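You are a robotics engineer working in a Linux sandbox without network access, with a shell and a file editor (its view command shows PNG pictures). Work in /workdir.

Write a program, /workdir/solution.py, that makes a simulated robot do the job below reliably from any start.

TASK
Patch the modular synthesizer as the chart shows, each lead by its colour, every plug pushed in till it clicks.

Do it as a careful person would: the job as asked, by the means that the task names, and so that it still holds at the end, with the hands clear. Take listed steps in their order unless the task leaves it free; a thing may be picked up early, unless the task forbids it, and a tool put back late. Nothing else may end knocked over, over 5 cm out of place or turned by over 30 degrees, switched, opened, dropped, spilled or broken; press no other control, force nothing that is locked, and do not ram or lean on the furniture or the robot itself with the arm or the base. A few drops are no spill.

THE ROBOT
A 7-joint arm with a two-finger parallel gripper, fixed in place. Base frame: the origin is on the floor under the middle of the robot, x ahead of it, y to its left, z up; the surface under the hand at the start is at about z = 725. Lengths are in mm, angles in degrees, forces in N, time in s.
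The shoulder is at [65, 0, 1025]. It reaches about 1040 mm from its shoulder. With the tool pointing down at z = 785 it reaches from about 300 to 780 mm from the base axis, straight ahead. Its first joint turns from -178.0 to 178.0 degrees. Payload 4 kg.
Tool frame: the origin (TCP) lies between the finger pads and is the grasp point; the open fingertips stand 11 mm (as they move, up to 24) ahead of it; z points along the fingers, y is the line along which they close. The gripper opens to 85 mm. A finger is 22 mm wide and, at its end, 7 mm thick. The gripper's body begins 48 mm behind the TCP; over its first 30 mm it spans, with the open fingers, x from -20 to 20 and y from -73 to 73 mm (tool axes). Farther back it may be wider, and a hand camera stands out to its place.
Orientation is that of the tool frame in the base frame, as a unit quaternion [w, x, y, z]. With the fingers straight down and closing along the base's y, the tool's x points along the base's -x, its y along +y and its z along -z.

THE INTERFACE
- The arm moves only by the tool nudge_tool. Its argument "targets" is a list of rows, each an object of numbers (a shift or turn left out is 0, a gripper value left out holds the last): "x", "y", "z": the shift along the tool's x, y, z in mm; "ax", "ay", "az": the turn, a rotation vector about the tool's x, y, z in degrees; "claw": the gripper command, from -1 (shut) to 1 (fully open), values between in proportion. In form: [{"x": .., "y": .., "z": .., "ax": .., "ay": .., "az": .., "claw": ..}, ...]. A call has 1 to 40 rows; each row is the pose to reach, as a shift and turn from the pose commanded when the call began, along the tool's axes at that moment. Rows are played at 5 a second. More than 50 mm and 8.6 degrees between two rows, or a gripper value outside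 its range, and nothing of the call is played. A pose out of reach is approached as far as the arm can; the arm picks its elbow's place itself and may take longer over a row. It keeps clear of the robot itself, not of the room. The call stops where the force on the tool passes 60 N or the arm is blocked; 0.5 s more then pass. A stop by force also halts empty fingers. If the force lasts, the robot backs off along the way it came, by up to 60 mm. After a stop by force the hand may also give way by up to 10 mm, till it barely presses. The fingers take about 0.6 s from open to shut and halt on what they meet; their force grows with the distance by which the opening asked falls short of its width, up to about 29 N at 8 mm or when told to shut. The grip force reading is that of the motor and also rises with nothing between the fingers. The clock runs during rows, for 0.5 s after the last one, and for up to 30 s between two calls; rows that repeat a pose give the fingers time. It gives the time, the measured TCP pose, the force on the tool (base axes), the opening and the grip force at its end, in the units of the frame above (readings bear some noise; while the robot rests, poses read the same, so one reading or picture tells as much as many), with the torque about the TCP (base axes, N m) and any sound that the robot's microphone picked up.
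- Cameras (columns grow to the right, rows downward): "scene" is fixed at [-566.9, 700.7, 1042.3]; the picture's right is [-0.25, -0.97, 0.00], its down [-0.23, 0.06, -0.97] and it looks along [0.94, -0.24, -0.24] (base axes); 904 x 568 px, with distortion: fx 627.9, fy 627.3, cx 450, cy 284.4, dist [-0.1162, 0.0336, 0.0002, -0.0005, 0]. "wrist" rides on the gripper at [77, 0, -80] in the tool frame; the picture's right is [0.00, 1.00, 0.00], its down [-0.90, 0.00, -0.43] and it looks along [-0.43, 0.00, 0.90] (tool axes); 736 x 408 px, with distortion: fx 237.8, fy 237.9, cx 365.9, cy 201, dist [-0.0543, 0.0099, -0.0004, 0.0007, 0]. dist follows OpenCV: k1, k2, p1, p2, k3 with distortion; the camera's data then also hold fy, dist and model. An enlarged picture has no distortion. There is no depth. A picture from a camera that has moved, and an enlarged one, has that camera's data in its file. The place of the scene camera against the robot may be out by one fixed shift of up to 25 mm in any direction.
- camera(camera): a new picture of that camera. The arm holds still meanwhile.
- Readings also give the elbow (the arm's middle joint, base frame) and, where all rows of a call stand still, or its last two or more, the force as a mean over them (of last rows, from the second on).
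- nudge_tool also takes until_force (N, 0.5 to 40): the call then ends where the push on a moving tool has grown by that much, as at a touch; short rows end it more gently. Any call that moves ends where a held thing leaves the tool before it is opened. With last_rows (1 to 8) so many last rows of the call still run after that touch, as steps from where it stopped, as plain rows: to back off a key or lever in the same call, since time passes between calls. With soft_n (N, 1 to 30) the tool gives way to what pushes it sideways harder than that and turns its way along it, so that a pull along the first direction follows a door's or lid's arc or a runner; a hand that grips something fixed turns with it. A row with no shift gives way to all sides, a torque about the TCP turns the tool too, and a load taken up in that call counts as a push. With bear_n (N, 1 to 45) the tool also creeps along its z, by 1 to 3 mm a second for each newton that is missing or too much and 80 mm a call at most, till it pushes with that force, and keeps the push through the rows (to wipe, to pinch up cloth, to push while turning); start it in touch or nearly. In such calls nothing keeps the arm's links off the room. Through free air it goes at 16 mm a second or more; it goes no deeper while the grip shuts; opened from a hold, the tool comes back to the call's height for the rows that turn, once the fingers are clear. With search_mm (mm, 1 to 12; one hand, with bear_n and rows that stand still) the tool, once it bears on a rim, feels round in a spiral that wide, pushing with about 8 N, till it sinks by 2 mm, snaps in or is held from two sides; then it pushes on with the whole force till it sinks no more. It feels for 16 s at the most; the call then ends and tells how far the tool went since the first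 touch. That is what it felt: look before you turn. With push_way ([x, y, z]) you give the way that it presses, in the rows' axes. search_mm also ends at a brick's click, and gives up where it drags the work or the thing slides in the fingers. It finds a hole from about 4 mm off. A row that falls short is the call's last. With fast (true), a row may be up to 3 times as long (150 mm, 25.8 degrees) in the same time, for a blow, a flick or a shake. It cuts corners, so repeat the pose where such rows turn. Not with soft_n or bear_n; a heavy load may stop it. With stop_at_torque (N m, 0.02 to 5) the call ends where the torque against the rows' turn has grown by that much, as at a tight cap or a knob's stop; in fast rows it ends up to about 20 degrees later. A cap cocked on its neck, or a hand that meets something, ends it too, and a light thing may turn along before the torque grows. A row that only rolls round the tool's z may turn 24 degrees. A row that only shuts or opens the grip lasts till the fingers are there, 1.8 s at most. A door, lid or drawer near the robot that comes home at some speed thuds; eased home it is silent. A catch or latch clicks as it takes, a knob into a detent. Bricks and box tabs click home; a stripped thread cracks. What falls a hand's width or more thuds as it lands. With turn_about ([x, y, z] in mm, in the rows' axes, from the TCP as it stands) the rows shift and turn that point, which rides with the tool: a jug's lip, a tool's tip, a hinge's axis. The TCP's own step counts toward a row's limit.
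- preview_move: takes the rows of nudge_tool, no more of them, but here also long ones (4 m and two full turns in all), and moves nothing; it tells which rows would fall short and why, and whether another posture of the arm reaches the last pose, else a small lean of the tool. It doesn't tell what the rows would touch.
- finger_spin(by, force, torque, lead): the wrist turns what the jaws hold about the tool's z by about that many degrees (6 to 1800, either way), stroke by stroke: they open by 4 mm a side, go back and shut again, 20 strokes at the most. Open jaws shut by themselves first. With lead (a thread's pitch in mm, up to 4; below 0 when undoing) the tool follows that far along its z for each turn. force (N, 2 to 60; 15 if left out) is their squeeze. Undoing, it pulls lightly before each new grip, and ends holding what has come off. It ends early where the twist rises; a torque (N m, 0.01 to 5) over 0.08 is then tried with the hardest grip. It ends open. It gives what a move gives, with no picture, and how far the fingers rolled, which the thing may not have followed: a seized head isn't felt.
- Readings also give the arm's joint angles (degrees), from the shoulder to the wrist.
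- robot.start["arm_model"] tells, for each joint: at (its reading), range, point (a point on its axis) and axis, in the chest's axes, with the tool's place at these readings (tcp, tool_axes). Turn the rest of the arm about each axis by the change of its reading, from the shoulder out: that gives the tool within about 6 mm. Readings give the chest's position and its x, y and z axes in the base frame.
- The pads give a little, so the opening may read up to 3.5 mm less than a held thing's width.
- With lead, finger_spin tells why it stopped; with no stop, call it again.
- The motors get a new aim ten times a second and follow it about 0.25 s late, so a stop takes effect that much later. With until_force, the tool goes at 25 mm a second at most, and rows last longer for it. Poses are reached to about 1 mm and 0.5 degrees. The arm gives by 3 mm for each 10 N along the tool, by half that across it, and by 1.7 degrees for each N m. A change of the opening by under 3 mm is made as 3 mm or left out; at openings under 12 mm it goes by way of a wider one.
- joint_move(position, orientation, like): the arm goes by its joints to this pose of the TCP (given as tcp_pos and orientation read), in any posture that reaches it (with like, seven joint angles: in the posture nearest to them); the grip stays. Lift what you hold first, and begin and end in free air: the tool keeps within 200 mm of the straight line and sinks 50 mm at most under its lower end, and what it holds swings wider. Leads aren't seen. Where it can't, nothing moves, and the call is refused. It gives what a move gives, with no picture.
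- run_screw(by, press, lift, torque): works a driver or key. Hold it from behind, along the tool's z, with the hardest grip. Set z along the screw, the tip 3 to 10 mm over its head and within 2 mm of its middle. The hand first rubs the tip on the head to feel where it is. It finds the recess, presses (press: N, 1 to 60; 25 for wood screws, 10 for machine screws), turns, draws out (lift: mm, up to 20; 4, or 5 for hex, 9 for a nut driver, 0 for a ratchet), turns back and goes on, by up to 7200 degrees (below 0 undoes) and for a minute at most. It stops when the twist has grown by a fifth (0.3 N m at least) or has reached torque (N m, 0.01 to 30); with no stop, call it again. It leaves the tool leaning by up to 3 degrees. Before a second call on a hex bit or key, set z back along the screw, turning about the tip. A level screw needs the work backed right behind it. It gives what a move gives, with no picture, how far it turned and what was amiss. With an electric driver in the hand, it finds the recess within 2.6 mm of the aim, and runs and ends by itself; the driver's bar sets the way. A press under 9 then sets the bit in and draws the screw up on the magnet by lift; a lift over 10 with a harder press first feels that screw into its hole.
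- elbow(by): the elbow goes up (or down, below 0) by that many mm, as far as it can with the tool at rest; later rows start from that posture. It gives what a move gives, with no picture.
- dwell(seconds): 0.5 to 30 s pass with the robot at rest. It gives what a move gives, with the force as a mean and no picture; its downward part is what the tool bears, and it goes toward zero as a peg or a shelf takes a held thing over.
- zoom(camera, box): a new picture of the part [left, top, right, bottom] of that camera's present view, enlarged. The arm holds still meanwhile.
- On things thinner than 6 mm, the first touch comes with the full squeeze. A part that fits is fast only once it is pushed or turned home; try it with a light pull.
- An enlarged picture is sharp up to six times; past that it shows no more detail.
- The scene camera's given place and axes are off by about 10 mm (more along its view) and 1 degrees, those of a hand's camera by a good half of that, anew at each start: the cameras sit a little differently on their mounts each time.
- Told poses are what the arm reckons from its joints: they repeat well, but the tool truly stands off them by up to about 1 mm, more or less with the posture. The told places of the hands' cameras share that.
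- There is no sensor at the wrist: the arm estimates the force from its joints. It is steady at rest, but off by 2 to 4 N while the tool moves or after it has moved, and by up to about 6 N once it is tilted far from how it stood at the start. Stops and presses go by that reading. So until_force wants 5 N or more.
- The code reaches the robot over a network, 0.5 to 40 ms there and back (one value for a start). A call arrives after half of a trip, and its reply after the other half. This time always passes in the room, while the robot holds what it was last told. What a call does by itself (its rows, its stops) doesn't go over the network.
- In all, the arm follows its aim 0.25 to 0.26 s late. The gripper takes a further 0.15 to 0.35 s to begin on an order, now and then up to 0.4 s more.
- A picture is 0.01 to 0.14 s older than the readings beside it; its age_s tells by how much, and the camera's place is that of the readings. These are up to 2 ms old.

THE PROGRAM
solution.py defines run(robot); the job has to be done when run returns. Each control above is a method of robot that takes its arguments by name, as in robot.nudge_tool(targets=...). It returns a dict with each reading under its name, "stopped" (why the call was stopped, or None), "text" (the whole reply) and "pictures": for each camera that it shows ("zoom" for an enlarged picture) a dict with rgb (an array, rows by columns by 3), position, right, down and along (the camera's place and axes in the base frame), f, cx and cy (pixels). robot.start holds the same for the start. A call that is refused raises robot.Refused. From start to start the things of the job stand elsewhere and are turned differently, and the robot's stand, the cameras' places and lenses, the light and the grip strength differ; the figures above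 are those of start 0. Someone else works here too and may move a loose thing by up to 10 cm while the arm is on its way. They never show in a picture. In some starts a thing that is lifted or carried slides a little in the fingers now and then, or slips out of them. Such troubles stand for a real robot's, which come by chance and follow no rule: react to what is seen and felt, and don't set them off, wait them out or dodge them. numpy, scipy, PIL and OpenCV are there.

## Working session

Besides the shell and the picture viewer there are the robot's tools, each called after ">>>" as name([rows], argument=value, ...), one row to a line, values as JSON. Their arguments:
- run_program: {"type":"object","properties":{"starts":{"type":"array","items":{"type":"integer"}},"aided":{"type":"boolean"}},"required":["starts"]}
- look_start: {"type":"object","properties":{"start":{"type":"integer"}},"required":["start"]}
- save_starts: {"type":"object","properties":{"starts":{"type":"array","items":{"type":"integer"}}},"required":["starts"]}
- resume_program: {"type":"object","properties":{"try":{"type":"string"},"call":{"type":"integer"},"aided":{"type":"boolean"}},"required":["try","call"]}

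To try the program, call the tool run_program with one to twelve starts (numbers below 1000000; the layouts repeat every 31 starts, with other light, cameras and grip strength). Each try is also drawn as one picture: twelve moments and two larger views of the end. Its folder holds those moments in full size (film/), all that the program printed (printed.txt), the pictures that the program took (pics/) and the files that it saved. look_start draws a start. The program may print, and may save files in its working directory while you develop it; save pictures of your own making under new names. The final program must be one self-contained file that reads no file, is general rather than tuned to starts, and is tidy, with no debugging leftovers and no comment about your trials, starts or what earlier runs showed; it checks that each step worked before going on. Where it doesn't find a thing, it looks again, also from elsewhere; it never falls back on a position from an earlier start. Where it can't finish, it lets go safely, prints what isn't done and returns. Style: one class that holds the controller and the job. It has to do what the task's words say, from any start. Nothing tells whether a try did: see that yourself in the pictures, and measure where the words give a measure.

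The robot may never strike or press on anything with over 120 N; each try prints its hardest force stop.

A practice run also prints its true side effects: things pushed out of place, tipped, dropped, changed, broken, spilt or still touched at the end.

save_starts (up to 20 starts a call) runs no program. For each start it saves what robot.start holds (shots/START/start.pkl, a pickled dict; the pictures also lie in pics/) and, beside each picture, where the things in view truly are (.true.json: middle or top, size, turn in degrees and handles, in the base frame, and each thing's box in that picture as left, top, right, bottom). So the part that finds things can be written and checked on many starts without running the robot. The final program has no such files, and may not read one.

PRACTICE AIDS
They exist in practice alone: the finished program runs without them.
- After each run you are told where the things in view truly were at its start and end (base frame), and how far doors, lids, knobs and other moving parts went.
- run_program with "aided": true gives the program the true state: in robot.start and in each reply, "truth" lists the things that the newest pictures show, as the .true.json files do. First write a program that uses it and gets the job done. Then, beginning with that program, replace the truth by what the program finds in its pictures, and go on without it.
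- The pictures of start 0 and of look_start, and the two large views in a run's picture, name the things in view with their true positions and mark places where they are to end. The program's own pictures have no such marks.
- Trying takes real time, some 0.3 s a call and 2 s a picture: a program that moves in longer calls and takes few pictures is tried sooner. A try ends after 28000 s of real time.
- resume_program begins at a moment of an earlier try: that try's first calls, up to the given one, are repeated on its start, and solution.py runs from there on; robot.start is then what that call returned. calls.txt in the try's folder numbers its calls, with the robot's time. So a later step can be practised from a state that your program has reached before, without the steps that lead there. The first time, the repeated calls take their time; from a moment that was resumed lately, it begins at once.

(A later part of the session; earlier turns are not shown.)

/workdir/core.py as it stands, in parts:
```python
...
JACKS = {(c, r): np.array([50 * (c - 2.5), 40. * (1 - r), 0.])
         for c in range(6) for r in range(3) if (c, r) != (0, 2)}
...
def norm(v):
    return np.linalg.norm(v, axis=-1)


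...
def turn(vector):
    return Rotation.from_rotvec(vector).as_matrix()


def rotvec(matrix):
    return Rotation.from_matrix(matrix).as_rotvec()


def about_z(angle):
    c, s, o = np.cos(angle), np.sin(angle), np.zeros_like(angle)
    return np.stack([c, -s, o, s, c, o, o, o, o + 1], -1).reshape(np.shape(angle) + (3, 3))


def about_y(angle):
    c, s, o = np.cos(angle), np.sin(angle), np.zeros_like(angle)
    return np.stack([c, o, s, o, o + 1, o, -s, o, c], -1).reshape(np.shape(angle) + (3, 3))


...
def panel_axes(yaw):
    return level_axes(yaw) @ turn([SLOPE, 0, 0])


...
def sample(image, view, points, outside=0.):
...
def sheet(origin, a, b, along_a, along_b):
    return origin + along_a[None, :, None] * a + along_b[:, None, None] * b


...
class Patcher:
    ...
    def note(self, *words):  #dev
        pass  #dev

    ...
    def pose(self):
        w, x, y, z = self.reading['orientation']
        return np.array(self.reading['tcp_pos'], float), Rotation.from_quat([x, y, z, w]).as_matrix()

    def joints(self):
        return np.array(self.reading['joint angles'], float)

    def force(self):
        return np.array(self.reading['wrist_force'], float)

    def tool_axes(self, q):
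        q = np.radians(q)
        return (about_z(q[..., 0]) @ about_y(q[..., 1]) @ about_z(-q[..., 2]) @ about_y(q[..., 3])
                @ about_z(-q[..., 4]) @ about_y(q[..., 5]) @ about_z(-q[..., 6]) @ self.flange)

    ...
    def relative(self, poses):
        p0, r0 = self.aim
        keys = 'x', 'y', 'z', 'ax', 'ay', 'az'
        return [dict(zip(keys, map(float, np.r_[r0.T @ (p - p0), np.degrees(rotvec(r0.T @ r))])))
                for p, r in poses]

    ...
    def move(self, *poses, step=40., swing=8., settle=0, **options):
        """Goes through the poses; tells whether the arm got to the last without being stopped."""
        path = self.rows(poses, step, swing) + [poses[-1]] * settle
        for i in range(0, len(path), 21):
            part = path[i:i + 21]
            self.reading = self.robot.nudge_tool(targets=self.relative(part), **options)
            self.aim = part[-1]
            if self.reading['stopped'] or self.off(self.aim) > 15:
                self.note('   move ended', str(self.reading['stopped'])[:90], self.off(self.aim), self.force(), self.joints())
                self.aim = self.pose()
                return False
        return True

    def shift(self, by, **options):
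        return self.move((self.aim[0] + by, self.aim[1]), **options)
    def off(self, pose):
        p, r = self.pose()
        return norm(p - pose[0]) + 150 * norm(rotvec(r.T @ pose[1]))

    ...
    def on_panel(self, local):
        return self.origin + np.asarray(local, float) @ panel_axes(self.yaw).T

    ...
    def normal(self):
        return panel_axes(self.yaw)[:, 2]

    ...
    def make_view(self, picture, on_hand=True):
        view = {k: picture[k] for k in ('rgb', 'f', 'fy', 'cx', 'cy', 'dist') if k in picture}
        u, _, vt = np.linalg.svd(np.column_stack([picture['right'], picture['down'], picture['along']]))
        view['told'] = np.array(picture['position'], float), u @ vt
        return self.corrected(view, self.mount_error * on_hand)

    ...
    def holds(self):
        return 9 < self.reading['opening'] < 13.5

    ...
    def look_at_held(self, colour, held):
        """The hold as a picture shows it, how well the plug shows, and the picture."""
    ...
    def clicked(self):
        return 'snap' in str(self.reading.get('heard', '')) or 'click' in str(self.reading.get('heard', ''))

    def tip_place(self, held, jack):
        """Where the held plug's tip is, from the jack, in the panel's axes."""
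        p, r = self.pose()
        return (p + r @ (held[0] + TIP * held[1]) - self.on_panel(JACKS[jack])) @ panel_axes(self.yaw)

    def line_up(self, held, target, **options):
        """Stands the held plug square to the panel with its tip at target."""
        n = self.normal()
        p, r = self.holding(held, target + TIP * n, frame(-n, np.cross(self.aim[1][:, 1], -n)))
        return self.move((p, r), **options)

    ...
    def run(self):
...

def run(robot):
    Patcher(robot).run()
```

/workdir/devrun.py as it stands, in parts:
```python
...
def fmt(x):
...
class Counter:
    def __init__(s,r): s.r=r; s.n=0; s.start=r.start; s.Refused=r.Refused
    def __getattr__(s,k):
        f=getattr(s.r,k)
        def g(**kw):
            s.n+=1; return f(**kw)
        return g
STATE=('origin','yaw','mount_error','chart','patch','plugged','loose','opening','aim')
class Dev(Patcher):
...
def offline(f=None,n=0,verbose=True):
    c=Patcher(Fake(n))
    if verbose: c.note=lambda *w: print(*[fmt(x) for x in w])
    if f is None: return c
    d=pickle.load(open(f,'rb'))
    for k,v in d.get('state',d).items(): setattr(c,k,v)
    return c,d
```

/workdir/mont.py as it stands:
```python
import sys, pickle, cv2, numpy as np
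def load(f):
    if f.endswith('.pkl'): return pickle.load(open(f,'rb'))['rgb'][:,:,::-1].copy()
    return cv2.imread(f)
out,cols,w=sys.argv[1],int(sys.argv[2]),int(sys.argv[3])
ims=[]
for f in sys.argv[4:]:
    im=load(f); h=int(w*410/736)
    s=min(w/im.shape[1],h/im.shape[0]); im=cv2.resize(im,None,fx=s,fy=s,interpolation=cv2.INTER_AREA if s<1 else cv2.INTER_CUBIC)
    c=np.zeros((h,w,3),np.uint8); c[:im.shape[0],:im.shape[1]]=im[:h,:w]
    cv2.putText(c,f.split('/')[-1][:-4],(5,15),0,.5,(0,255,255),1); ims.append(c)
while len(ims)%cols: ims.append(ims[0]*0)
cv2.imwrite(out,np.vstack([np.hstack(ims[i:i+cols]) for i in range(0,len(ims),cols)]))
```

View /workdir/m.jpg

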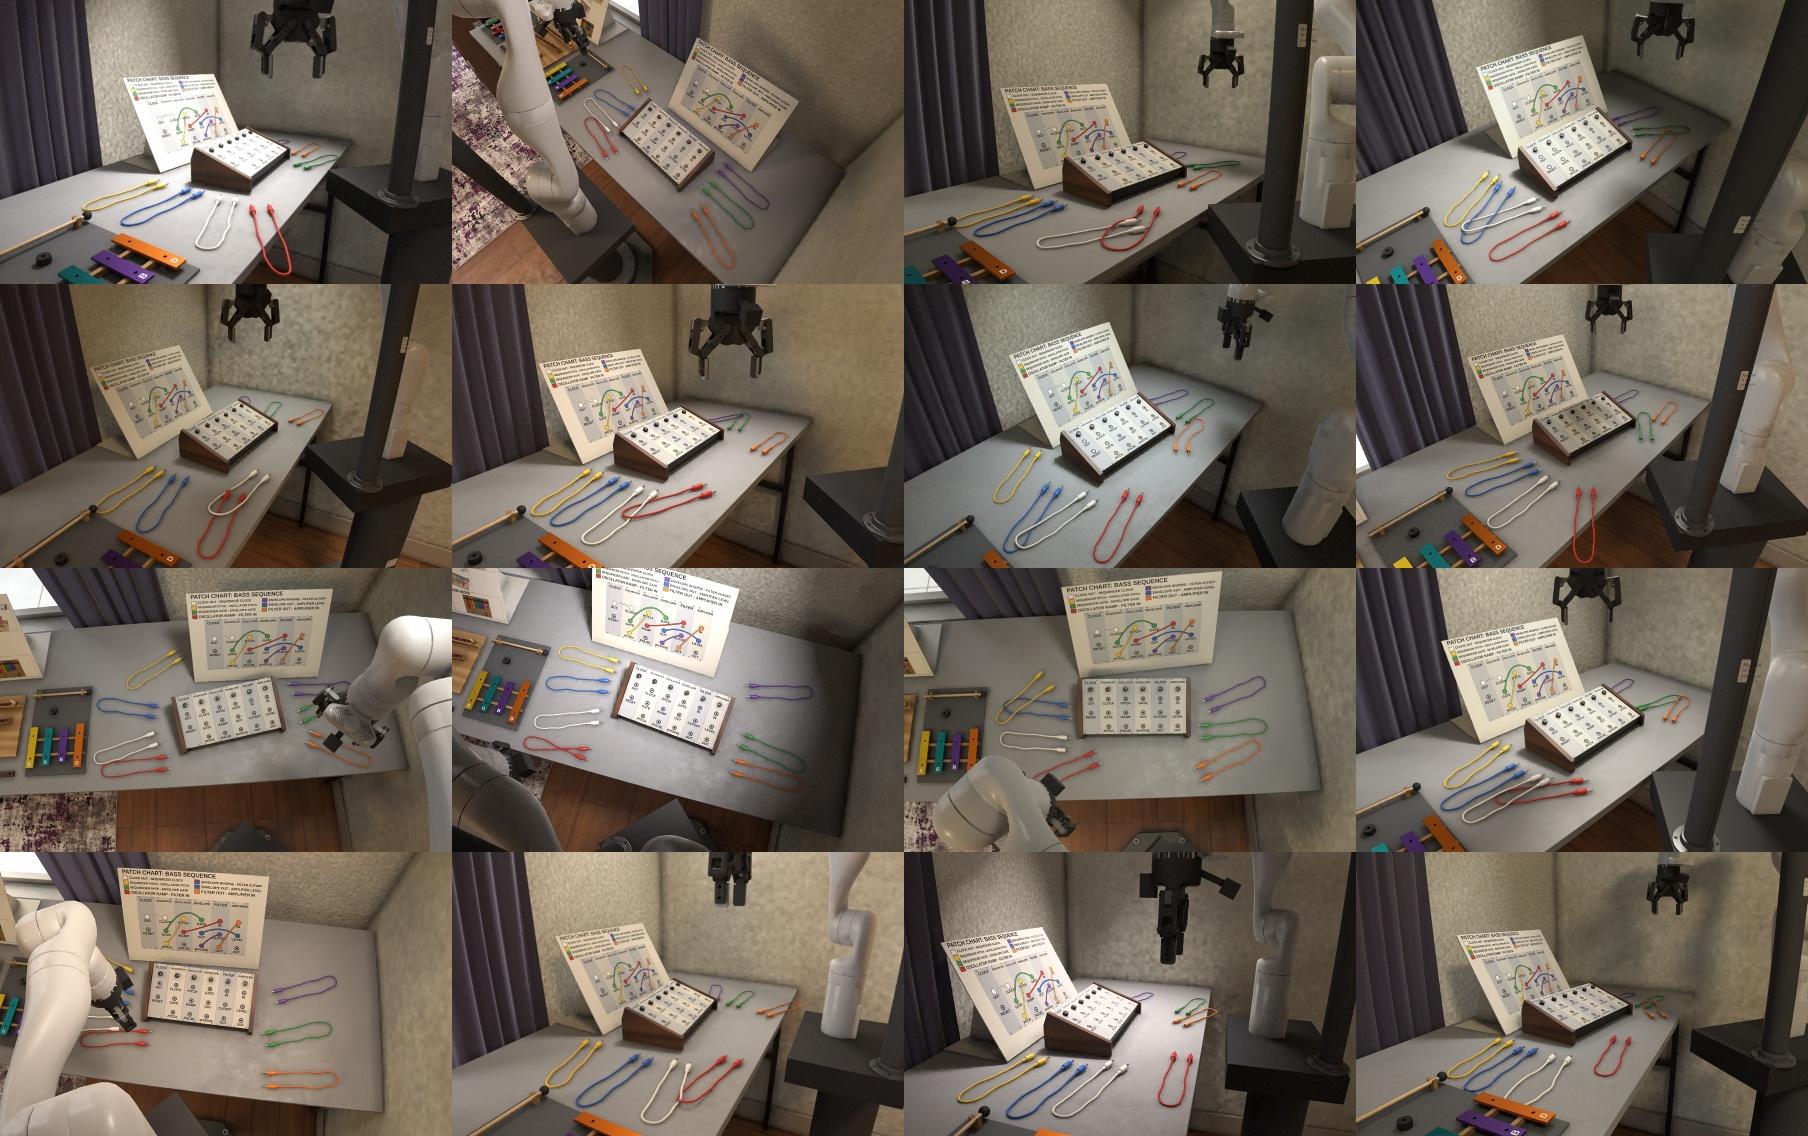

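```bash
cd /workdir && cat > t2.py <<'E'
from devrun import *
ims=[]
for s in (0,4,8,14,22,30):
    c=offline(n=s); v=c.make_view(c.robot.start['pictures']['scene'],False)
    g=sheet(np.array([0,0,740.]),np.array([1.,0,0]),np.array([0,1.,0]),np.arange(-250,250.),np.arange(250,-250.,-1))
    im=np.uint8(np.clip(sample(v['rgb'],v,g)[:,:,::-1]*2.0,0,255))
    for k in range(50,500,100): cv2.line(im,(k,0),(k,500),(255,0,255),1); cv2.line(im,(0,k),(500,k),(255,0,255),1)
    ims.append(im); print(s,v['eye'])
for s in (2,16,18,20,24): print(s,offline(n=s).robot.start['pictures']['scene']['position'])
cv2.imwrite('m.jpg',np.vstack([np.hstack(ims[:3]),np.hstack(ims[3:])]))
E
python3 t2.py
```

```text
0 [-566.9  700.7 1042.3]
4 [-553.7  448.9 1043.3]
8 [-537.4  678.4 1197.1]
14 [-479.9  460.6 1260.8]
22 [-500.9  386.6 1257.3]
30 [-472.   744.3 1041.4]
2 [  53.9 -392.8 1641.4]
16 [ 112.7  251.3 1710.3]
18 [ 135.7  173.9 1751.1]
20 [ 177.1  331.8 1744.7]
24 [ 183.5   43.5 1732.9]
```

View /workdir/m.jpg

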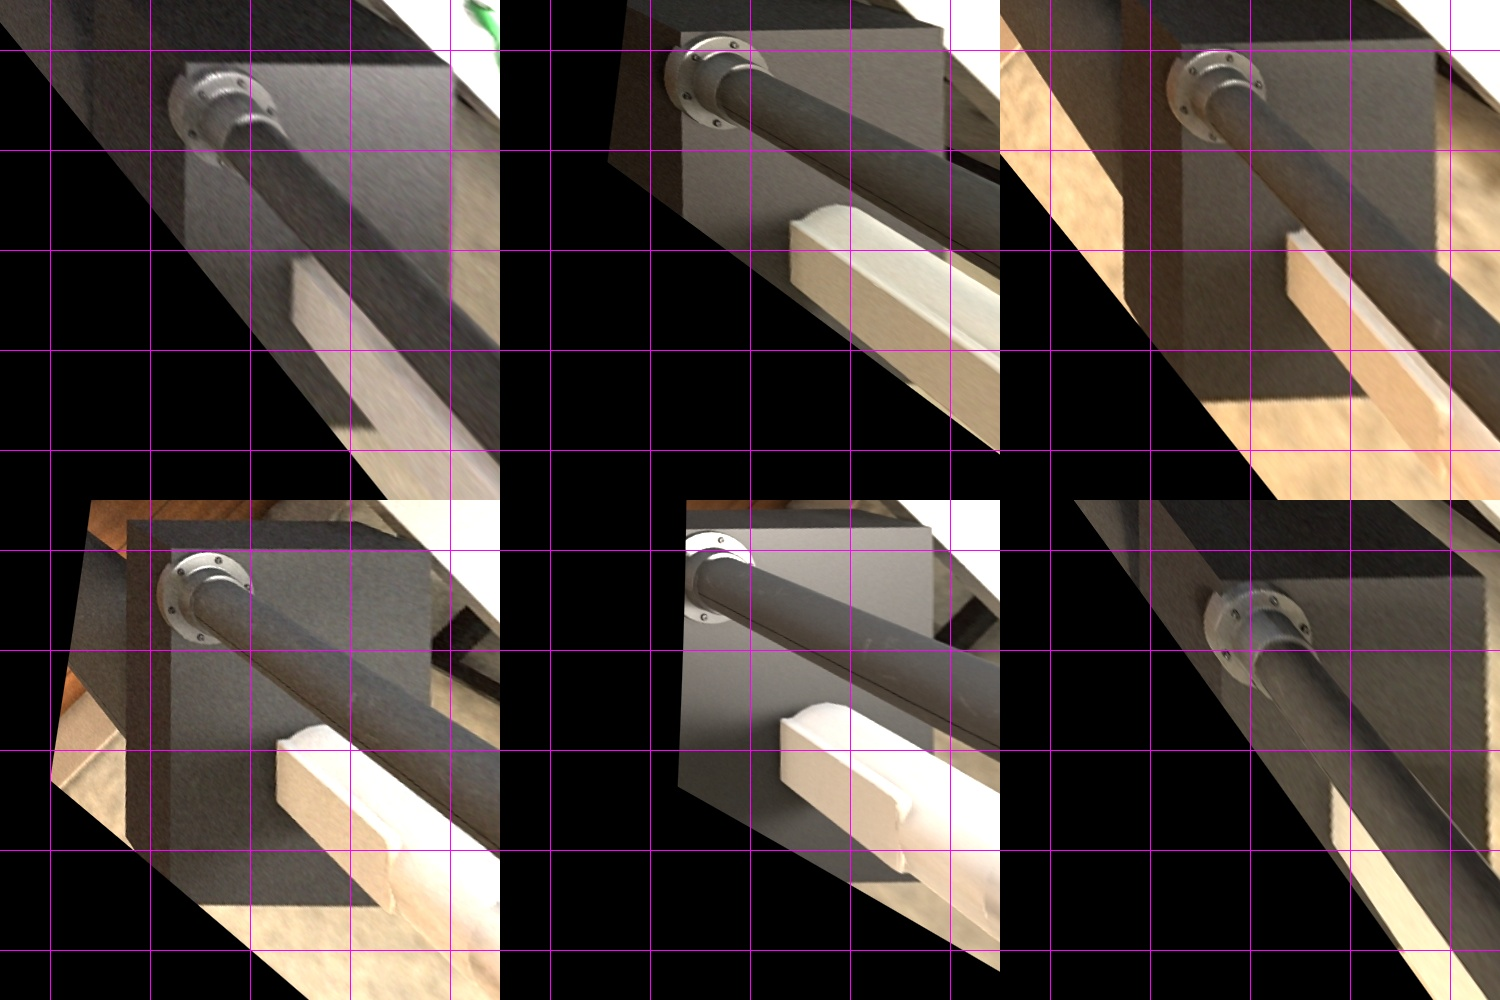

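```bash
cd /workdir && ls runs/012_start0/film runs/012_start2/film; python3 mont.py m.jpg 2 800 $(ls runs/012_start0/film/* | sed -n '3p;5p;8p') $(ls runs/012_start2/film/* | sed -n '4p')
```

```text
runs/012_start0/film:
00_0s.png
01_30s.png
02_53s.png
03_82s.png
04_110s.png
05_147s.png
06_175s.png
07_220s.png
08_273s.png
09_340s.png
10_424s.png
11_525s.png

runs/012_start2/film:
00_0s.png
01_28s.png
02_56s.png
03_81s.png
04_110s.png
05_146s.png
06_183s.png
07_228s.png
08_285s.png
09_356s.png
10_440s.png
11_532s.png
```

View /workdir/m.jpg

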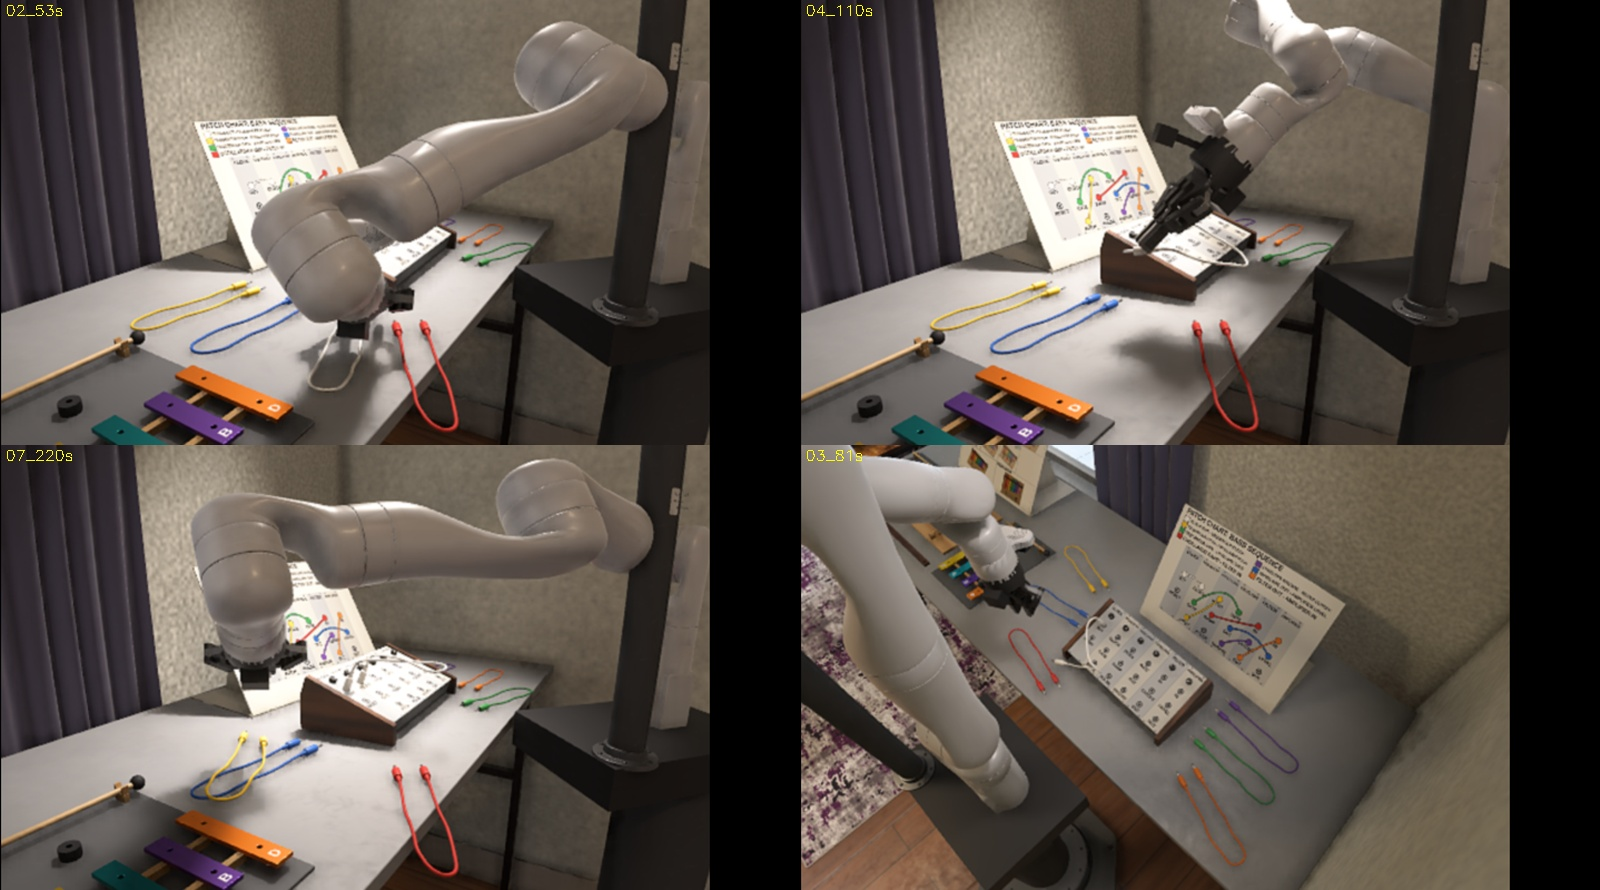

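```bash
cd /workdir && grep -E "in sight|confirm" runs/012_start19/log.txt | awk '$1>170 && $1<200' | cut -c1-150; grep -E "in sight|confirm" runs/012_start20/log.txt | awk '$1>80 && $1<135' | grep -v "()$"| cut -c1-150; ls runs/012_start19/d/*.jpg | sed -n '10,60p' | xargs -n1 basename | tr '\n' ' '; echo; ls runs/012_start20/d/*.jpg | sed -n '10,40p' | xargs -n1 basename | tr '\n' ' '; echo;  ls runs/012_start2/d/*.jpg | sed -n '10,200p' | xargs -n1 basename | grep -E "^0(1[5-9]|2[01]|34)" | tr '\n' ' '
```

```text
174 in sight yellow () ()
178 in sight yellow (0.62) ((0.73 False [-169.6 -21.9 7.8] [-0.01 0.98 -0.20]))
181 confirm [0.75 0.69] [-169.7 -20.8 9.4] [-0.00 0.95 -0.30]
185 in sight yellow (0.65 0.29) ((0.65 True [-168.8 -21.5 6.0] [-0.05 1.00 0.00]))
188 in sight yellow () ()
192 in sight yellow (0.61 0.39) ((0.77 False [-168.7 -21.7 10.2] [-0.00 0.96 -0.29]))
195 confirm [0.70 0.75] [-169.6 -20.9 7.8] [-0.00 0.97 -0.25]
88 in sight white (0.52 0.34 0.32 0.31 0.29) ((0.63 True [-137.6 -69.6 6.0] [-0.96 -0.27 0.00]))
92 in sight white (0.58 0.36 0.36 0.35 0.34) ((0.67 False [-139.5 -71.2 15.4] [-0.82 -0.20 -0.53]))
95 confirm [0.57 0.74] [-139.2 -70.3 11.6] [-0.91 -0.25 -0.33]
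128 in sight white (0.48 0.39 0.36 0.36 0.35) ((0.72 False [-131.5 -72.8 17.1] [-0.90 -0.25 -0.37]))
131 confirm [0.63 0.72] [-138.4 -70.3 10.2] [-0.90 -0.26 -0.35]
0072_survey_white.jpg 0073_examine_white.jpg 0075_examine_white.jpg 0080_confirm_white.jpg 0083_hover_white.jpg 0084_scene.jpg 0087_survey_white.jpg 0088_examine_white.jpg 0089_examine_white.jpg 0090_examine_white.jpg 0092_examine_white.jpg 0095_confirm_white.jpg 0098_hover_white.jpg 0102_scene.jpg 0105_survey_white.jpg 0106_examine_white.jpg 0109_examine_white.jpg 0110_examine_white.jpg 0113_hover_white.jpg 0119_scene.jpg 0122_survey_white.jpg 0123_examine_white.jpg 0125_examine_white.jpg 0130_confirm_white.jpg 0133_hover_white.jpg 0137_scene.jpg 0140_survey_yellow.jpg 0141_examine_yellow.jpg 0142_examine_yellow.jpg 0145_hover_yellow.jpg 0150_held_yellow.jpg 0156_held_yellow.jpg 0171_scene.jpg 0174_survey_yellow.jpg 0177_survey_yellow.jpg 0178_examine_yellow.jpg 0181_confirm_yellow.jpg 0184_survey_yellow.jpg 0185_examine_yellow.jpg 0188_survey_yellow.jpg 0191_survey_yellow.jpg 0192_examine_yellow.jpg 0195_confirm_yellow.jpg 0198_survey_yellow.jpg 0204_survey_yellow.jpg 0207_survey_yellow.jpg 0208_examine_yellow.jpg 0211_survey_yellow.jpg 0212_examine_yellow.jpg 0215_confirm_yellow.jpg 0216_scene.jpg 
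0058_examine_white.jpg 0059_examine_white.jpg 0062_hover_white.jpg 0067_held_white.jpg 0072_held_white.jpg 0081_scene.jpg 0087_survey_white.jpg 0088_examine_white.jpg 0091_survey_white.jpg 0092_examine_white.jpg 0095_confirm_white.jpg 0098_survey_white.jpg 0099_examine_white.jpg 0100_examine_white.jpg 0101_examine_white.jpg 0102_examine_white.jpg 0103_examine_white.jpg 0106_survey_white.jpg 0107_examine_white.jpg 0111_survey_white.jpg 0112_examine_white.jpg 0113_examine_white.jpg 0114_examine_white.jpg 0115_examine_white.jpg 0116_examine_white.jpg 0119_survey_white.jpg 0120_examine_white.jpg 0122_examine_white.jpg 0127_survey_white.jpg 0128_examine_white.jpg 0131_confirm_white.jpg 
0153_scene.jpg 0156_survey_yellow.jpg 0157_examine_yellow.jpg 0159_examine_yellow.jpg 0163_hover_yellow.jpg 0169_scene.jpg 0174_survey_yellow.jpg 0175_examine_yellow.jpg 0176_examine_yellow.jpg 0179_confirm_yellow.jpg 0183_hover_yellow.jpg 0187_scene.jpg 0190_survey_yellow.jpg 0191_examine_yellow.jpg 0193_examine_yellow.jpg 0196_confirm_yellow.jpg 0199_hover_yellow.jpg 0203_scene.jpg 0206_survey_yellow.jpg 0207_examine_yellow.jpg 0208_examine_yellow.jpg 0211_hover_yellow.jpg 0217_scene.jpg 0345_scene.jpg 0348_survey_purple.jpg 0349_examine_purple.jpg 
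```

```bash
cd /workdir && A=runs/012_start19/d; B=runs/012_start20/d; C=runs/012_start2/d; python3 mont.py m.jpg 3 600 $A/0083_hover_white.jpg $A/0181_confirm_yellow.jpg $A/0171_scene.jpg $B/0095_confirm_white.jpg $B/0081_scene.jpg $B/0298_hover_yellow.jpg $C/0163_hover_yellow.jpg $C/0183_hover_yellow.jpg $C/0349_examine_purple.jpg runs/012_start0/d/0334_hover_orange.jpg runs/012_start0/d/0346_hover_orange.jpg runs/012_start12/d/0259_hover_yellow.jpg
```

```text
(no output)
```

View /workdir/m.jpg

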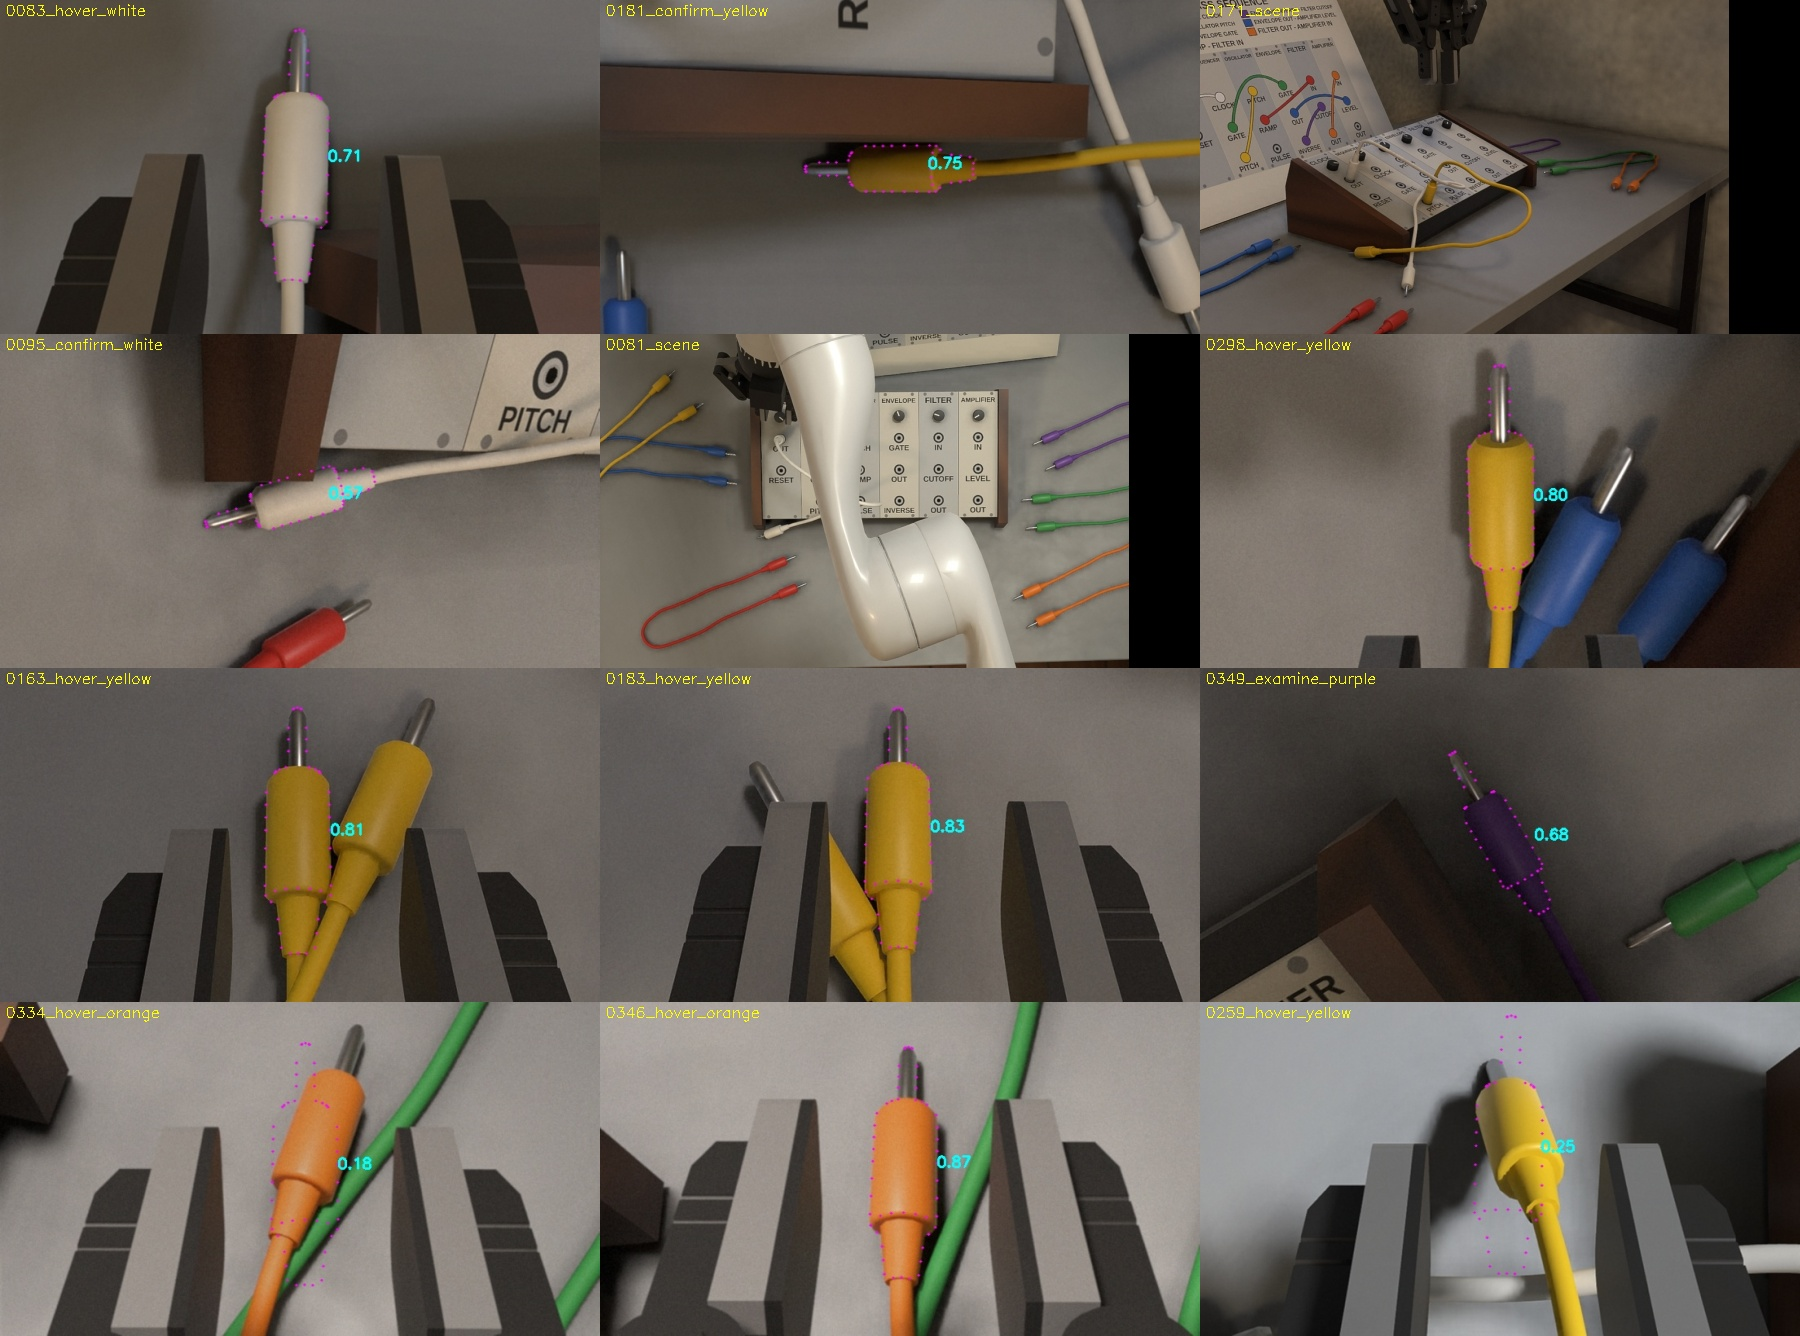

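```bash
cd /workdir && python3 - <<'E'
s=open('devrun.py').read()
s=s.replace("""            s.n+=1; return f(**kw)
""","""            s.n+=1; out=f(**kw)
            if k in('nudge_tool','elbow','joint_move','preview_move'):
                pickle.dump((s.n,k,kw,{a:b for a,b in out.items() if a!='pictures'}),s.trace); s.trace.flush()
            return out
""").replace("s.Refused=r.Refused\n","s.Refused=r.Refused; s.trace=open('trace.pkl','wb')\n")
s=s.replace("""def run(robot):
    c=Dev(robot)
    try: c.run()
""","""def run(robot):
    job=None
    if robot.start['t']>0:
        import json,exp
        job=json.load(open('/workdir/resume.json')); now=robot.start
        robot.start=first=pickle.load(open('/workdir/shots/%d/start.pkl'%(job['start']%31),'rb')) if 'first' not in job else pickle.load(open(job['first'],'rb'))
    else: pickle.dump(robot.start,open('start.pkl','wb'))
    c=Dev(robot)
    if job:
        d=pickle.load(open(job['state'],'rb'))
        for k,v in d.get('state',d).items(): setattr(c,k,v)
        c.first=first; c.reading=now; c.robot.n=job['call']
        if job.get('stopped'): c.aim=c.pose()
        if 'tcp_pos' not in now or job.get('dwell'): c.reading=robot.dwell(seconds=0.5)
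    try: getattr(exp,job['f'])(c,*job.get('args',[])) if job else c.run()
""")
open('devrun.py','w').write(s)
s=open('core.py').read()
a=s.index("            if self.reading['stopped'] or self.off(self.aim) > 15:"); b=s.index("        return True\n\n    def shift")
s=s[:a]+"""            if self.reading['stopped']:
                self.note('   move ended', str(self.reading['stopped'])[:90], self.off(self.aim), self.force(), self.joints())
                self.aim = self.pose()
                return False
"""+s[b:]
open('core.py','w').write(s)
E
cat > exp.py <<'E'
from devrun import *
def pushes(c,f,colour,jack):
    jack=tuple(jack); d=pickle.load(open(f,'rb')); p,r=d['pose']; _,m,w=d['plugs'][0]; held=r.T@(m-p),r.T@w
    n=c.normal(); A=panel_axes(c.yaw); hole=c.on_panel(JACKS[jack])
    def log(k): c.note(k,c.tip_place(held,jack),c.force()@A,c.reading.get('heard'))
    def twisted(pose,a):
        T=turn(n*np.radians(a)); return hole+T@(pose[0]-hole),T@pose[1]
    for kind in ('twist','circle','feedback','bear','plain','twist'):
        c.line_up(held,hole-7*n,step=2.5,settle=2); log(kind+' in')
        base=c.aim; f0=c.force(); side=np.zeros(3)
        if kind=='bear':
            for b in (12,16,20,24):
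                c.reading=c.robot.nudge_tool(targets=[{}]*8,bear_n=b,push_way=list(map(float,c.aim[1].T@-n))); log('bear %d'%b); c.note(c.reading['text'][-200:].replace('\n',' | '))
                if c.clicked(): break
            c.aim=c.pose()
        else:
          for k in range(1,9):
            P=(base[0]-n*(4+2*k)+side,base[1])
            if kind=='twist': c.move(twisted(P,5),twisted(P,-5),P,step=3,swing=5,settle=1)
            elif kind=='circle': c.move(*[(P[0]+1.5*A@[np.cos(a),np.sin(a),0],P[1]) for a in np.arange(6)*np.pi/3],P,step=3,settle=1)
            else: c.move(P,step=2,settle=2)
            log(kind)
            if kind=='feedback': df=c.force()-f0; side=side+0.25*(df-n*(df@n))
            if c.clicked() or c.force()@n>23: break
        for h in (-14,-10,-6,-2,8):
            c.line_up(held,hole+h*n,step=2.5,settle=1); log('  out')
        held,_,_=c.look_at_held(colour,held)
        if not c.holds(): break
        c.line_up(held,hole+8*n,step=2.5,settle=1)
E
echo '{"start":12,"call":54,"state":"/workdir/runs/012_start12/d/0053_held_white.pkl","stopped":1,"f":"pushes","args":["/workdir/runs/012_start12/d/0053_held_white.pkl","white",[0,0]]}' > resume.json; ls runs/012_start12/d/0053*; sed -n '52,56p' runs/012_start12/calls.txt
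```

```text
runs/012_start12/d/0053_held_white.jpg
runs/012_start12/d/0053_held_white.pkl
52 64.8 s nudge_tool
53 64.8 s zoom
54 67.4 s nudge_tool
55 68.9 s nudge_tool
56 70.0 s nudge_tool
```

>>> resume_program(try="012_start12", call=54)

```text
start 12: the program ran to its end; ended at 156 s after 67 calls; force stops 0; side effects: patch white b is still touched; picture: runs/013_start12/film.png
truly, at the start (base frame, mm): patch lead middle [641.0, -77.0, 729.0]; patch plug middle [543.0, -133.0, 731.0], turned 130.0 degrees; patch plug middle [567.0, -163.0, 731.0], turned 130.0 degrees; patch lead middle [757.0, -235.0, 728.0]; patch plug middle [702.0, -333.0, 731.0], turned -1.0 degrees; patch plug middle [738.0, -346.0, 731.0], turned 32.0 degrees; patch lead middle [146.0, -563.0, 728.0]; patch plug middle [215.0, -473.0, 731.0], turned 124.0 degrees; patch plug middle [241.0, -501.0, 731.0], turned 107.0 degrees; patch lead middle [492.0, -50.0, 728.0]; patch plug middle [423.0, -140.0, 731.0], turned 128.0 degrees; patch plug middle [456.0, -157.0, 731.0], turned 139.0 degrees; patch lead middle [238.0, -650.0, 728.0]; patch plug middle [346.0, -615.0, 731.0], turned -38.0 degrees; patch lead middle [694.0, -87.0, 728.0]; patch plug middle [630.0, -180.0, 731.0], turned 9.0 degrees
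truly, at the end (base frame, mm): patch lead middle [615.0, -233.0, 809.0]; patch plug middle [527.0, -154.0, 733.0], turned 75.0 degrees; patch plug middle [554.0, -300.0, 817.0], turned -146.0 degrees; patch lead middle [757.0, -235.0, 728.0]; patch plug middle [702.0, -333.0, 731.0], turned -1.0 degrees; patch plug middle [738.0, -346.0, 731.0], turned 32.0 degrees; patch lead middle [146.0, -563.0, 728.0]; patch plug middle [215.0, -473.0, 731.0], turned 124.0 degrees; patch plug middle [241.0, -501.0, 731.0], turned 107.0 degrees; patch lead middle [492.0, -50.0, 728.0]; patch plug middle [423.0, -140.0, 731.0], turned 128.0 degrees; patch plug middle [456.0, -157.0, 731.0], turned 139.0 degrees; patch lead middle [238.0, -650.0, 728.0]; patch lead middle [694.0, -87.0, 728.0]; patch plug middle [630.0, -180.0, 731.0], turned 56.0 degrees; patch plug middle [664.0, -196.0, 731.0], turned 8.0 degrees
real 202 cpu 2 calls 121
```

```bash
cd /workdir && cut -c1-140 runs/013_start12/log.txt
```

```text
55 twist in [-0.2 -0.2 -5.7] [-1.6 -1.7 -0.6] None
56 twist [-1.0 -0.1 -8.5] [-1.2 -2.1 6.5] None
57 twist [-1.2 0.1 -9.3] [0.3 -1.1 9.9] None
58 twist [-1.5 0.1 -9.7] [1.4 -3.2 10.5] None
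59 twist [-1.5 -0.1 -10.5] [-0.5 -2.1 12.1] None
60 twist [-1.1 0.0 -14.8] [-0.4 -3.3 9.4] snap
61   out [-0.6 -0.1 -14.8] [-3.7 -0.6 -2.3] None
62   out [-0.1 -0.6 -12.5] [-4.0 0.7 -8.6] None
63   out [0.1 -0.4 -3.5] [-1.30 -1.01 -1.02] pop
64   out [-0.09 0.31 0.33] [-1.7 -1.2 -1.1] None
65   out [0.1 -0.1 9.3] [-1.9 -0.8 0.4] None
66 held 0.67 tip [12.4 0.2 43.9] angle 39.89 0.13 was [13.6 -0.1 44.3] 39.90
68 circle in [-0.9 -0.8 -3.5] [-2.2 -0.6 8.0] None
69 circle [-0.9 -0.6 -8.1] [-1.4 -3.1 9.0] None
70 circle [-1.1 -0.5 -9.1] [-0.5 -5.3 10.7] None
71 circle [-1.2 -0.4 -9.6] [0.3 -2.8 12.9] None
72 circle [-1.5 -0.5 -13.5] [-0.8 -1.2 6.7] snap
73   out [-1.3 -0.6 -13.5] [-2.7 0.0 -1.0] None
74   out [0.2 -0.9 -12.7] [-3.6 0.1 -5.9] None
75   out [0.1 -0.7 -4.8] [0.2 -2.3 0.2] None
76   out [0.23 0.23 0.29] [-1.47 -0.52 -0.88] pop
77   out [0.2 -0.0 10.5] [-2.0 -0.1 -0.6] None
78 held 0.63 tip [12.4 0.2 44.1] angle 39.64 0.14 was [12.4 0.2 43.9] 39.89
80 feedback in [-0.1 -0.8 -3.7] [-1.5 -0.7 4.5] None
81 feedback [-0.4 -0.6 -8.1] [-1.3 -3.0 7.5] None
82 feedback [-0.0 -0.8 -8.7] [-0.8 -3.4 9.6] None
83 feedback [-0.5 -0.5 -9.6] [-0.2 -3.3 14.3] None
84 feedback [-0.5 -0.4 -10.0] [-0.2 -2.1 15.2] None
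85 feedback [-0.5 -0.5 -14.1] [-0.6 0.7 10.4] snap
86   out [-0.5 -0.6 -14.1] [-0.9 -1.6 -2.7] None
87   out [-0.2 -0.6 -9.9] [1.4 -3.4 -1.1] None
88   out [-0.7 -0.4 -1.9] [0.8 -4.3 1.6] pop
89   out [0.20 -0.20 0.13] [-2.5 -1.1 -0.3] None
90   out [-0.3 -0.2 10.8] [-2.9 0.1 -0.4] None
91 held 0.58 tip [12.4 0.3 44.1] angle 39.71 0.37 was [12.4 0.2 44.1] 39.64
93 bear in [-0.6 -0.8 -3.3] [-3.1 -1.7 3.7] None
94 bear 12 [-0.9 -0.7 -8.9] [-1.9 -1.4 11.7] None
94 bow: [172.0, -295.0, 1303.9] | joints allow a turn about the tool's z of: [160.0, -310.0] | chest position: [0.0, 0.3, 1024.8] | chest ax
95 bear 16 [-0.8 -0.6 -10.5] [0.3 -2.8 16.9] None
95 ow: [172.1, -296.1, 1302.0] | joints allow a turn about the tool's z of: [160.0, -310.0] | chest position: [-0.2, 0.3, 1024.8] | chest ax
96 bear 20 [-1.0 -0.4 -14.2] [-0.3 -2.3 19.5] snap
96 -300.1, 1297.9] | joints allow a turn about the tool's z of: [160.0, -310.0] | chest position: [-0.3, 0.4, 1024.8] | chest axes: [[1.0, 0
97   out [-0.8 -0.4 -14.3] [0.9 -4.6 20.4] None
98   out [-0.7 -0.4 -14.3] [0.1 -3.6 12.2] None
99   out [-0.6 -0.4 -14.3] [-1.4 -2.2 5.4] None
100   out [-0.1 -0.5 -14.5] [-4.6 -1.4 -1.8] None
101   out [1.00 0.45 -1.23] [-1.5 -3.9 0.2] pop
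102 held 0.54 tip [12.3 0.1 44.0] angle 39.79 0.07 was [12.4 0.3 44.1] 39.71
104 plain in [0.3 -0.1 -10.1] [0.5 -3.8 15.8] None
105 plain [-0.3 -0.3 -14.5] [1.2 -4.2 18.4] snap
106   out [-0.5 -0.2 -14.5] [1.6 -4.1 20.0] None
107   out [-0.5 -0.4 -14.5] [0.2 -2.7 11.7] None
108   out [-0.5 -0.4 -14.5] [-1.8 -1.4 5.2] None
109   out [-0.2 -0.4 -14.4] [-3.6 -0.4 -3.5] None
110   out [1.10 0.20 -1.32] [-1.0 -1.7 -1.7] pop
111 held 0.56 tip [12.3 0.3 43.9] angle 39.92 0.34 was [12.3 0.1 44.0] 39.79
113 twist in [-0.2 -0.4 -9.9] [0.1 -3.9 12.9] None
114 twist [-1.0 -0.4 -14.9] [-0.2 -5.6 14.8] snap
115   out [-1.0 -0.4 -14.9] [1.0 -5.9 16.8] None
116   out [-1.0 -0.4 -14.8] [-0.5 -4.3 10.4] None
117   out [-0.9 -0.5 -14.8] [-2.1 -2.9 2.2] None
118   out [-0.2 -0.5 -14.7] [-4.4 -2.0 -6.3] None
119   out [0.61 0.50 -0.71] [-2.1 0.3 -0.5] pop
120 held 0.58 tip [11.8 0.4 43.5] angle 39.95 0.74 was [12.3 0.3 43.9] 39.92
```

```bash
cd /workdir && cat > t3.py <<'E'
from devrun import *
import re,glob
c=offline(n=0)
def fk(q):
    q=np.radians(q); R=np.eye(3); p=c.shoulder.copy(); ax=[]; pt=[]
    for i,(kind,l) in enumerate((('z',0),('y',0),('-z',c.links[0]),('y',0),('-z',c.links[1]),('y',0),('-z',c.links[2]))):
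        a={'z':R[:,2],'y':R[:,1],'-z':-R[:,2]}[kind]; ax.append(a); pt.append(p)
        R=R@(about_y(q[i]) if kind=='y' else about_z(q[i] if kind=='z' else -q[i])); p=p+l*R[:,2]
    ax,pt=np.array(ax),np.array(pt)
    return p,R@c.flange,np.vstack([np.cross(ax,p-pt).T,ax.T*300])
pairs=[]
for f in glob.glob('runs/012_*/log.txt'):
    last=None
    for l in open(f):
        w=l.split()[1]; A=[np.array(x.split(),float) for x in re.findall(r'\[([^\]]*)\]',l)] if w in('went','elbow') else []
        if w=='went':
            if last is not None: pairs.append((last,A[0],A[1]))
            last=A[1]
        elif w=='elbow': last=A[1]
        elif w not in('panel','chart','in','costs','confirm','NO','preview'): last=None
print(len(pairs))
def sim(q0,qp,q1,W,pull=0,rest=None):
    p0,r0,_=fk(q0); p1,r1,_=fk(q1)
    n=int(max(np.abs(qp-q0).max()/5,norm(p1-p0)/40))+2; t=np.linspace(0,1,n+1)
    r=c.tool_axes(q0+t[:,None]*(qp-q0)); r=r@turn(t[:,None]*rotvec(r[-1].T@r1)); p=p0+t[:,None]*(p1-p0)
    q=q0.copy()
    for k in list(range(1,n+1))+[n]:
        a,b,J=fk(q); e=np.r_[p[k]-a,300*rotvec(r[k]@b.T)]
        JW=J*W; q=q+np.degrees(W*(JW.T@np.linalg.solve(JW@JW.T+25*np.eye(6),e)))
    return q
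P=[x for x in pairs if np.abs(x[1]-x[0]).max()>25][:90]
for W in ([1]*7,[.5,.5,1,1,1,1,1],[.7,.7,.7,.7,1,1,1],[1,1,1,1,.7,.7,.7],[1,1,1,1,1,1,2]):
    e=np.array([np.abs(sim(*x,np.array(W,float))-x[2]).max() for x in P]); print(W,np.percentile(e,[25,50,75,90,100]).round())
print('plan',np.percentile([np.abs(x[1]-x[2]).max() for x in P],[25,50,75,90,100]))
for x in P[:25]: print(fmt(x[0]),fmt(x[2]),fmt(sim(*x,np.ones(7))-x[2]))
E
python3 t3.py
```

```text
219
[1, 1, 1, 1, 1, 1, 1] [  1.   1.   2.   5. 149.]
[0.5, 0.5, 1, 1, 1, 1, 1] [  6.  10.  18.  25. 141.]
[0.7, 0.7, 0.7, 0.7, 1, 1, 1] [  1.   4.   6.  10. 150.]
[1, 1, 1, 1, 0.7, 0.7, 0.7] [ 4.  7. 12. 19. 49.]
[1, 1, 1, 1, 1, 1, 2] [  1.   3.   7.  16. 151.]
plan [ 5.25 15.   28.   42.1  60.  ]
[15 -4 22 123 -6 51 38] [18 -0 22 128 2 40 93] [0 -0 0 -0 0 0 -0]
[22 17 24 114 -1 51 90] [17 6 23 130 -3 32 99] [1 0 1 0 -0 0 0]
[17 6 23 130 -3 32 99] [31 0 28 127 0 40 -98] [5 0 5 -0 -0 -0 0]
[31 0 28 127 0 40 -98] [20 17 28 115 -18 53 -74] [-1 -0 -1 0 0 -0 -0]
[20 17 28 115 -18 53 -74] [45 -10 16 130 49 38 -123] [3 -0 3 -0 1 1 -1]
[45 -10 16 130 49 38 -123] [52 1 13 112 41 62 -30] [2 0 2 -0 -0 -0 0]
[52 1 13 112 41 62 -30] [2 9 49 100 -41 70 -9] [-3 -1 -4 0 1 -1 -1]
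[2 9 49 100 -41 70 -9] [6 1 47 124 -4 44 11] [2 0 2 -0 -0 0 0]
[6 1 47 124 -4 44 11] [43 5 4 120 3 44 -14] [-2 -0 -2 0 0 0 -0]
[151 -61 152 129 -50 36 172] [160 8 123 131 -16 43 31] [33 -3 29 -0 8 -1 -9]
[49 37 19 111 -43 41 -58] [38 26 14 93 -9 50 7] [-1 -0 -2 -0 1 -0 -1]
[57 64 -3 75 -125 -78 39] [-1 28 -42 99 26 50 -24] [40 -4 57 0 145 -96 -149]
[-1 28 -42 99 26 50 -24] [7 66 -37 35 17 103 -7] [-0 0 -2 0 2 0 -1]
[35 50 -6 50 13 89 -133] [37 53 -25 64 42 88 -31] [-0 0 -0 -0 0 0 -0]
[24 20 32 115 0 57 22] [5 -1 48 128 -2 41 12] [1 -0 1 -0 0 -0 -0]
[-84 58 -61 88 -174 -74 135] [-58 23 -36 104 12 48 16] [-19 12 -34 0 25 9 -23]
[4 19 35 107 -13 46 4] [-1 22 34 100 -15 51 9] [-0 -0 -0 0 0 -0 -0]
[-1 22 34 100 -15 51 9] [0 4 36 121 -4 44 6] [2 0 2 0 -0 0 0]
[0 4 36 121 -4 44 6] [-30 40 31 94 -44 76 39] [-4 -1 -7 0 3 -3 -3]
[-30 40 31 94 -44 76 39] [20 0 19 124 1 44 -5] [10 -0 10 -0 0 -0 -0]
[20 0 19 124 1 44 -5] [5 2 32 122 8 62 -7] [1 0 1 0 -0 -0 0]
[5 2 32 122 8 62 -7] [18 3 18 119 -1 65 -2] [0 0 0 0 -0 0 0]
[-1 -12 43 135 9 43 6] [-20 46 19 70 -15 82 95] [-3 -1 -6 0 4 -1 -3]
[-20 46 19 70 -15 82 95] [-10 6 44 117 -7 66 24] [5 1 5 0 -1 0 1]
[-10 6 44 117 -7 66 24] [0 5 37 120 -5 45 7] [1 0 1 -0 -0 0 0]
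```

```bash
cd /workdir && cat >> exp.py <<'E'
def previews(c):
    rng=np.random.default_rng(1); out=[]
    c.reading=c.robot.dwell(seconds=0.5); c.aim=c.pose()
    for i in range(260):
        az=rng.uniform(-60,150); R=rng.uniform(250,650); p=c.shoulder*[1,1,0]+[R*np.cos(np.radians(az)),R*np.sin(np.radians(az)),rng.uniform(800,1050)]
        r=turn(rng.normal(size=3)*[.5,.5,0])@turn([0,0,rng.uniform(-1.5,1.5)])@c.aim[1]
        rows=c.rows([(p,r)],35,8)
        if len(rows)>40: continue
        t=c.robot.preview_move(targets=c.relative(rows))
        out.append((c.joints(),rows,{k:v for k,v in t.items()}))
    pickle.dump(out,open('/workdir/previews.pkl','wb'))
E
echo '{"start":0,"call":1,"state":"/workdir/empty.pkl","f":"previews"}' > resume.json; python3 -c "import pickle;pickle.dump({},open('/workdir/empty.pkl','wb'))"
```

```text
(no output)
```

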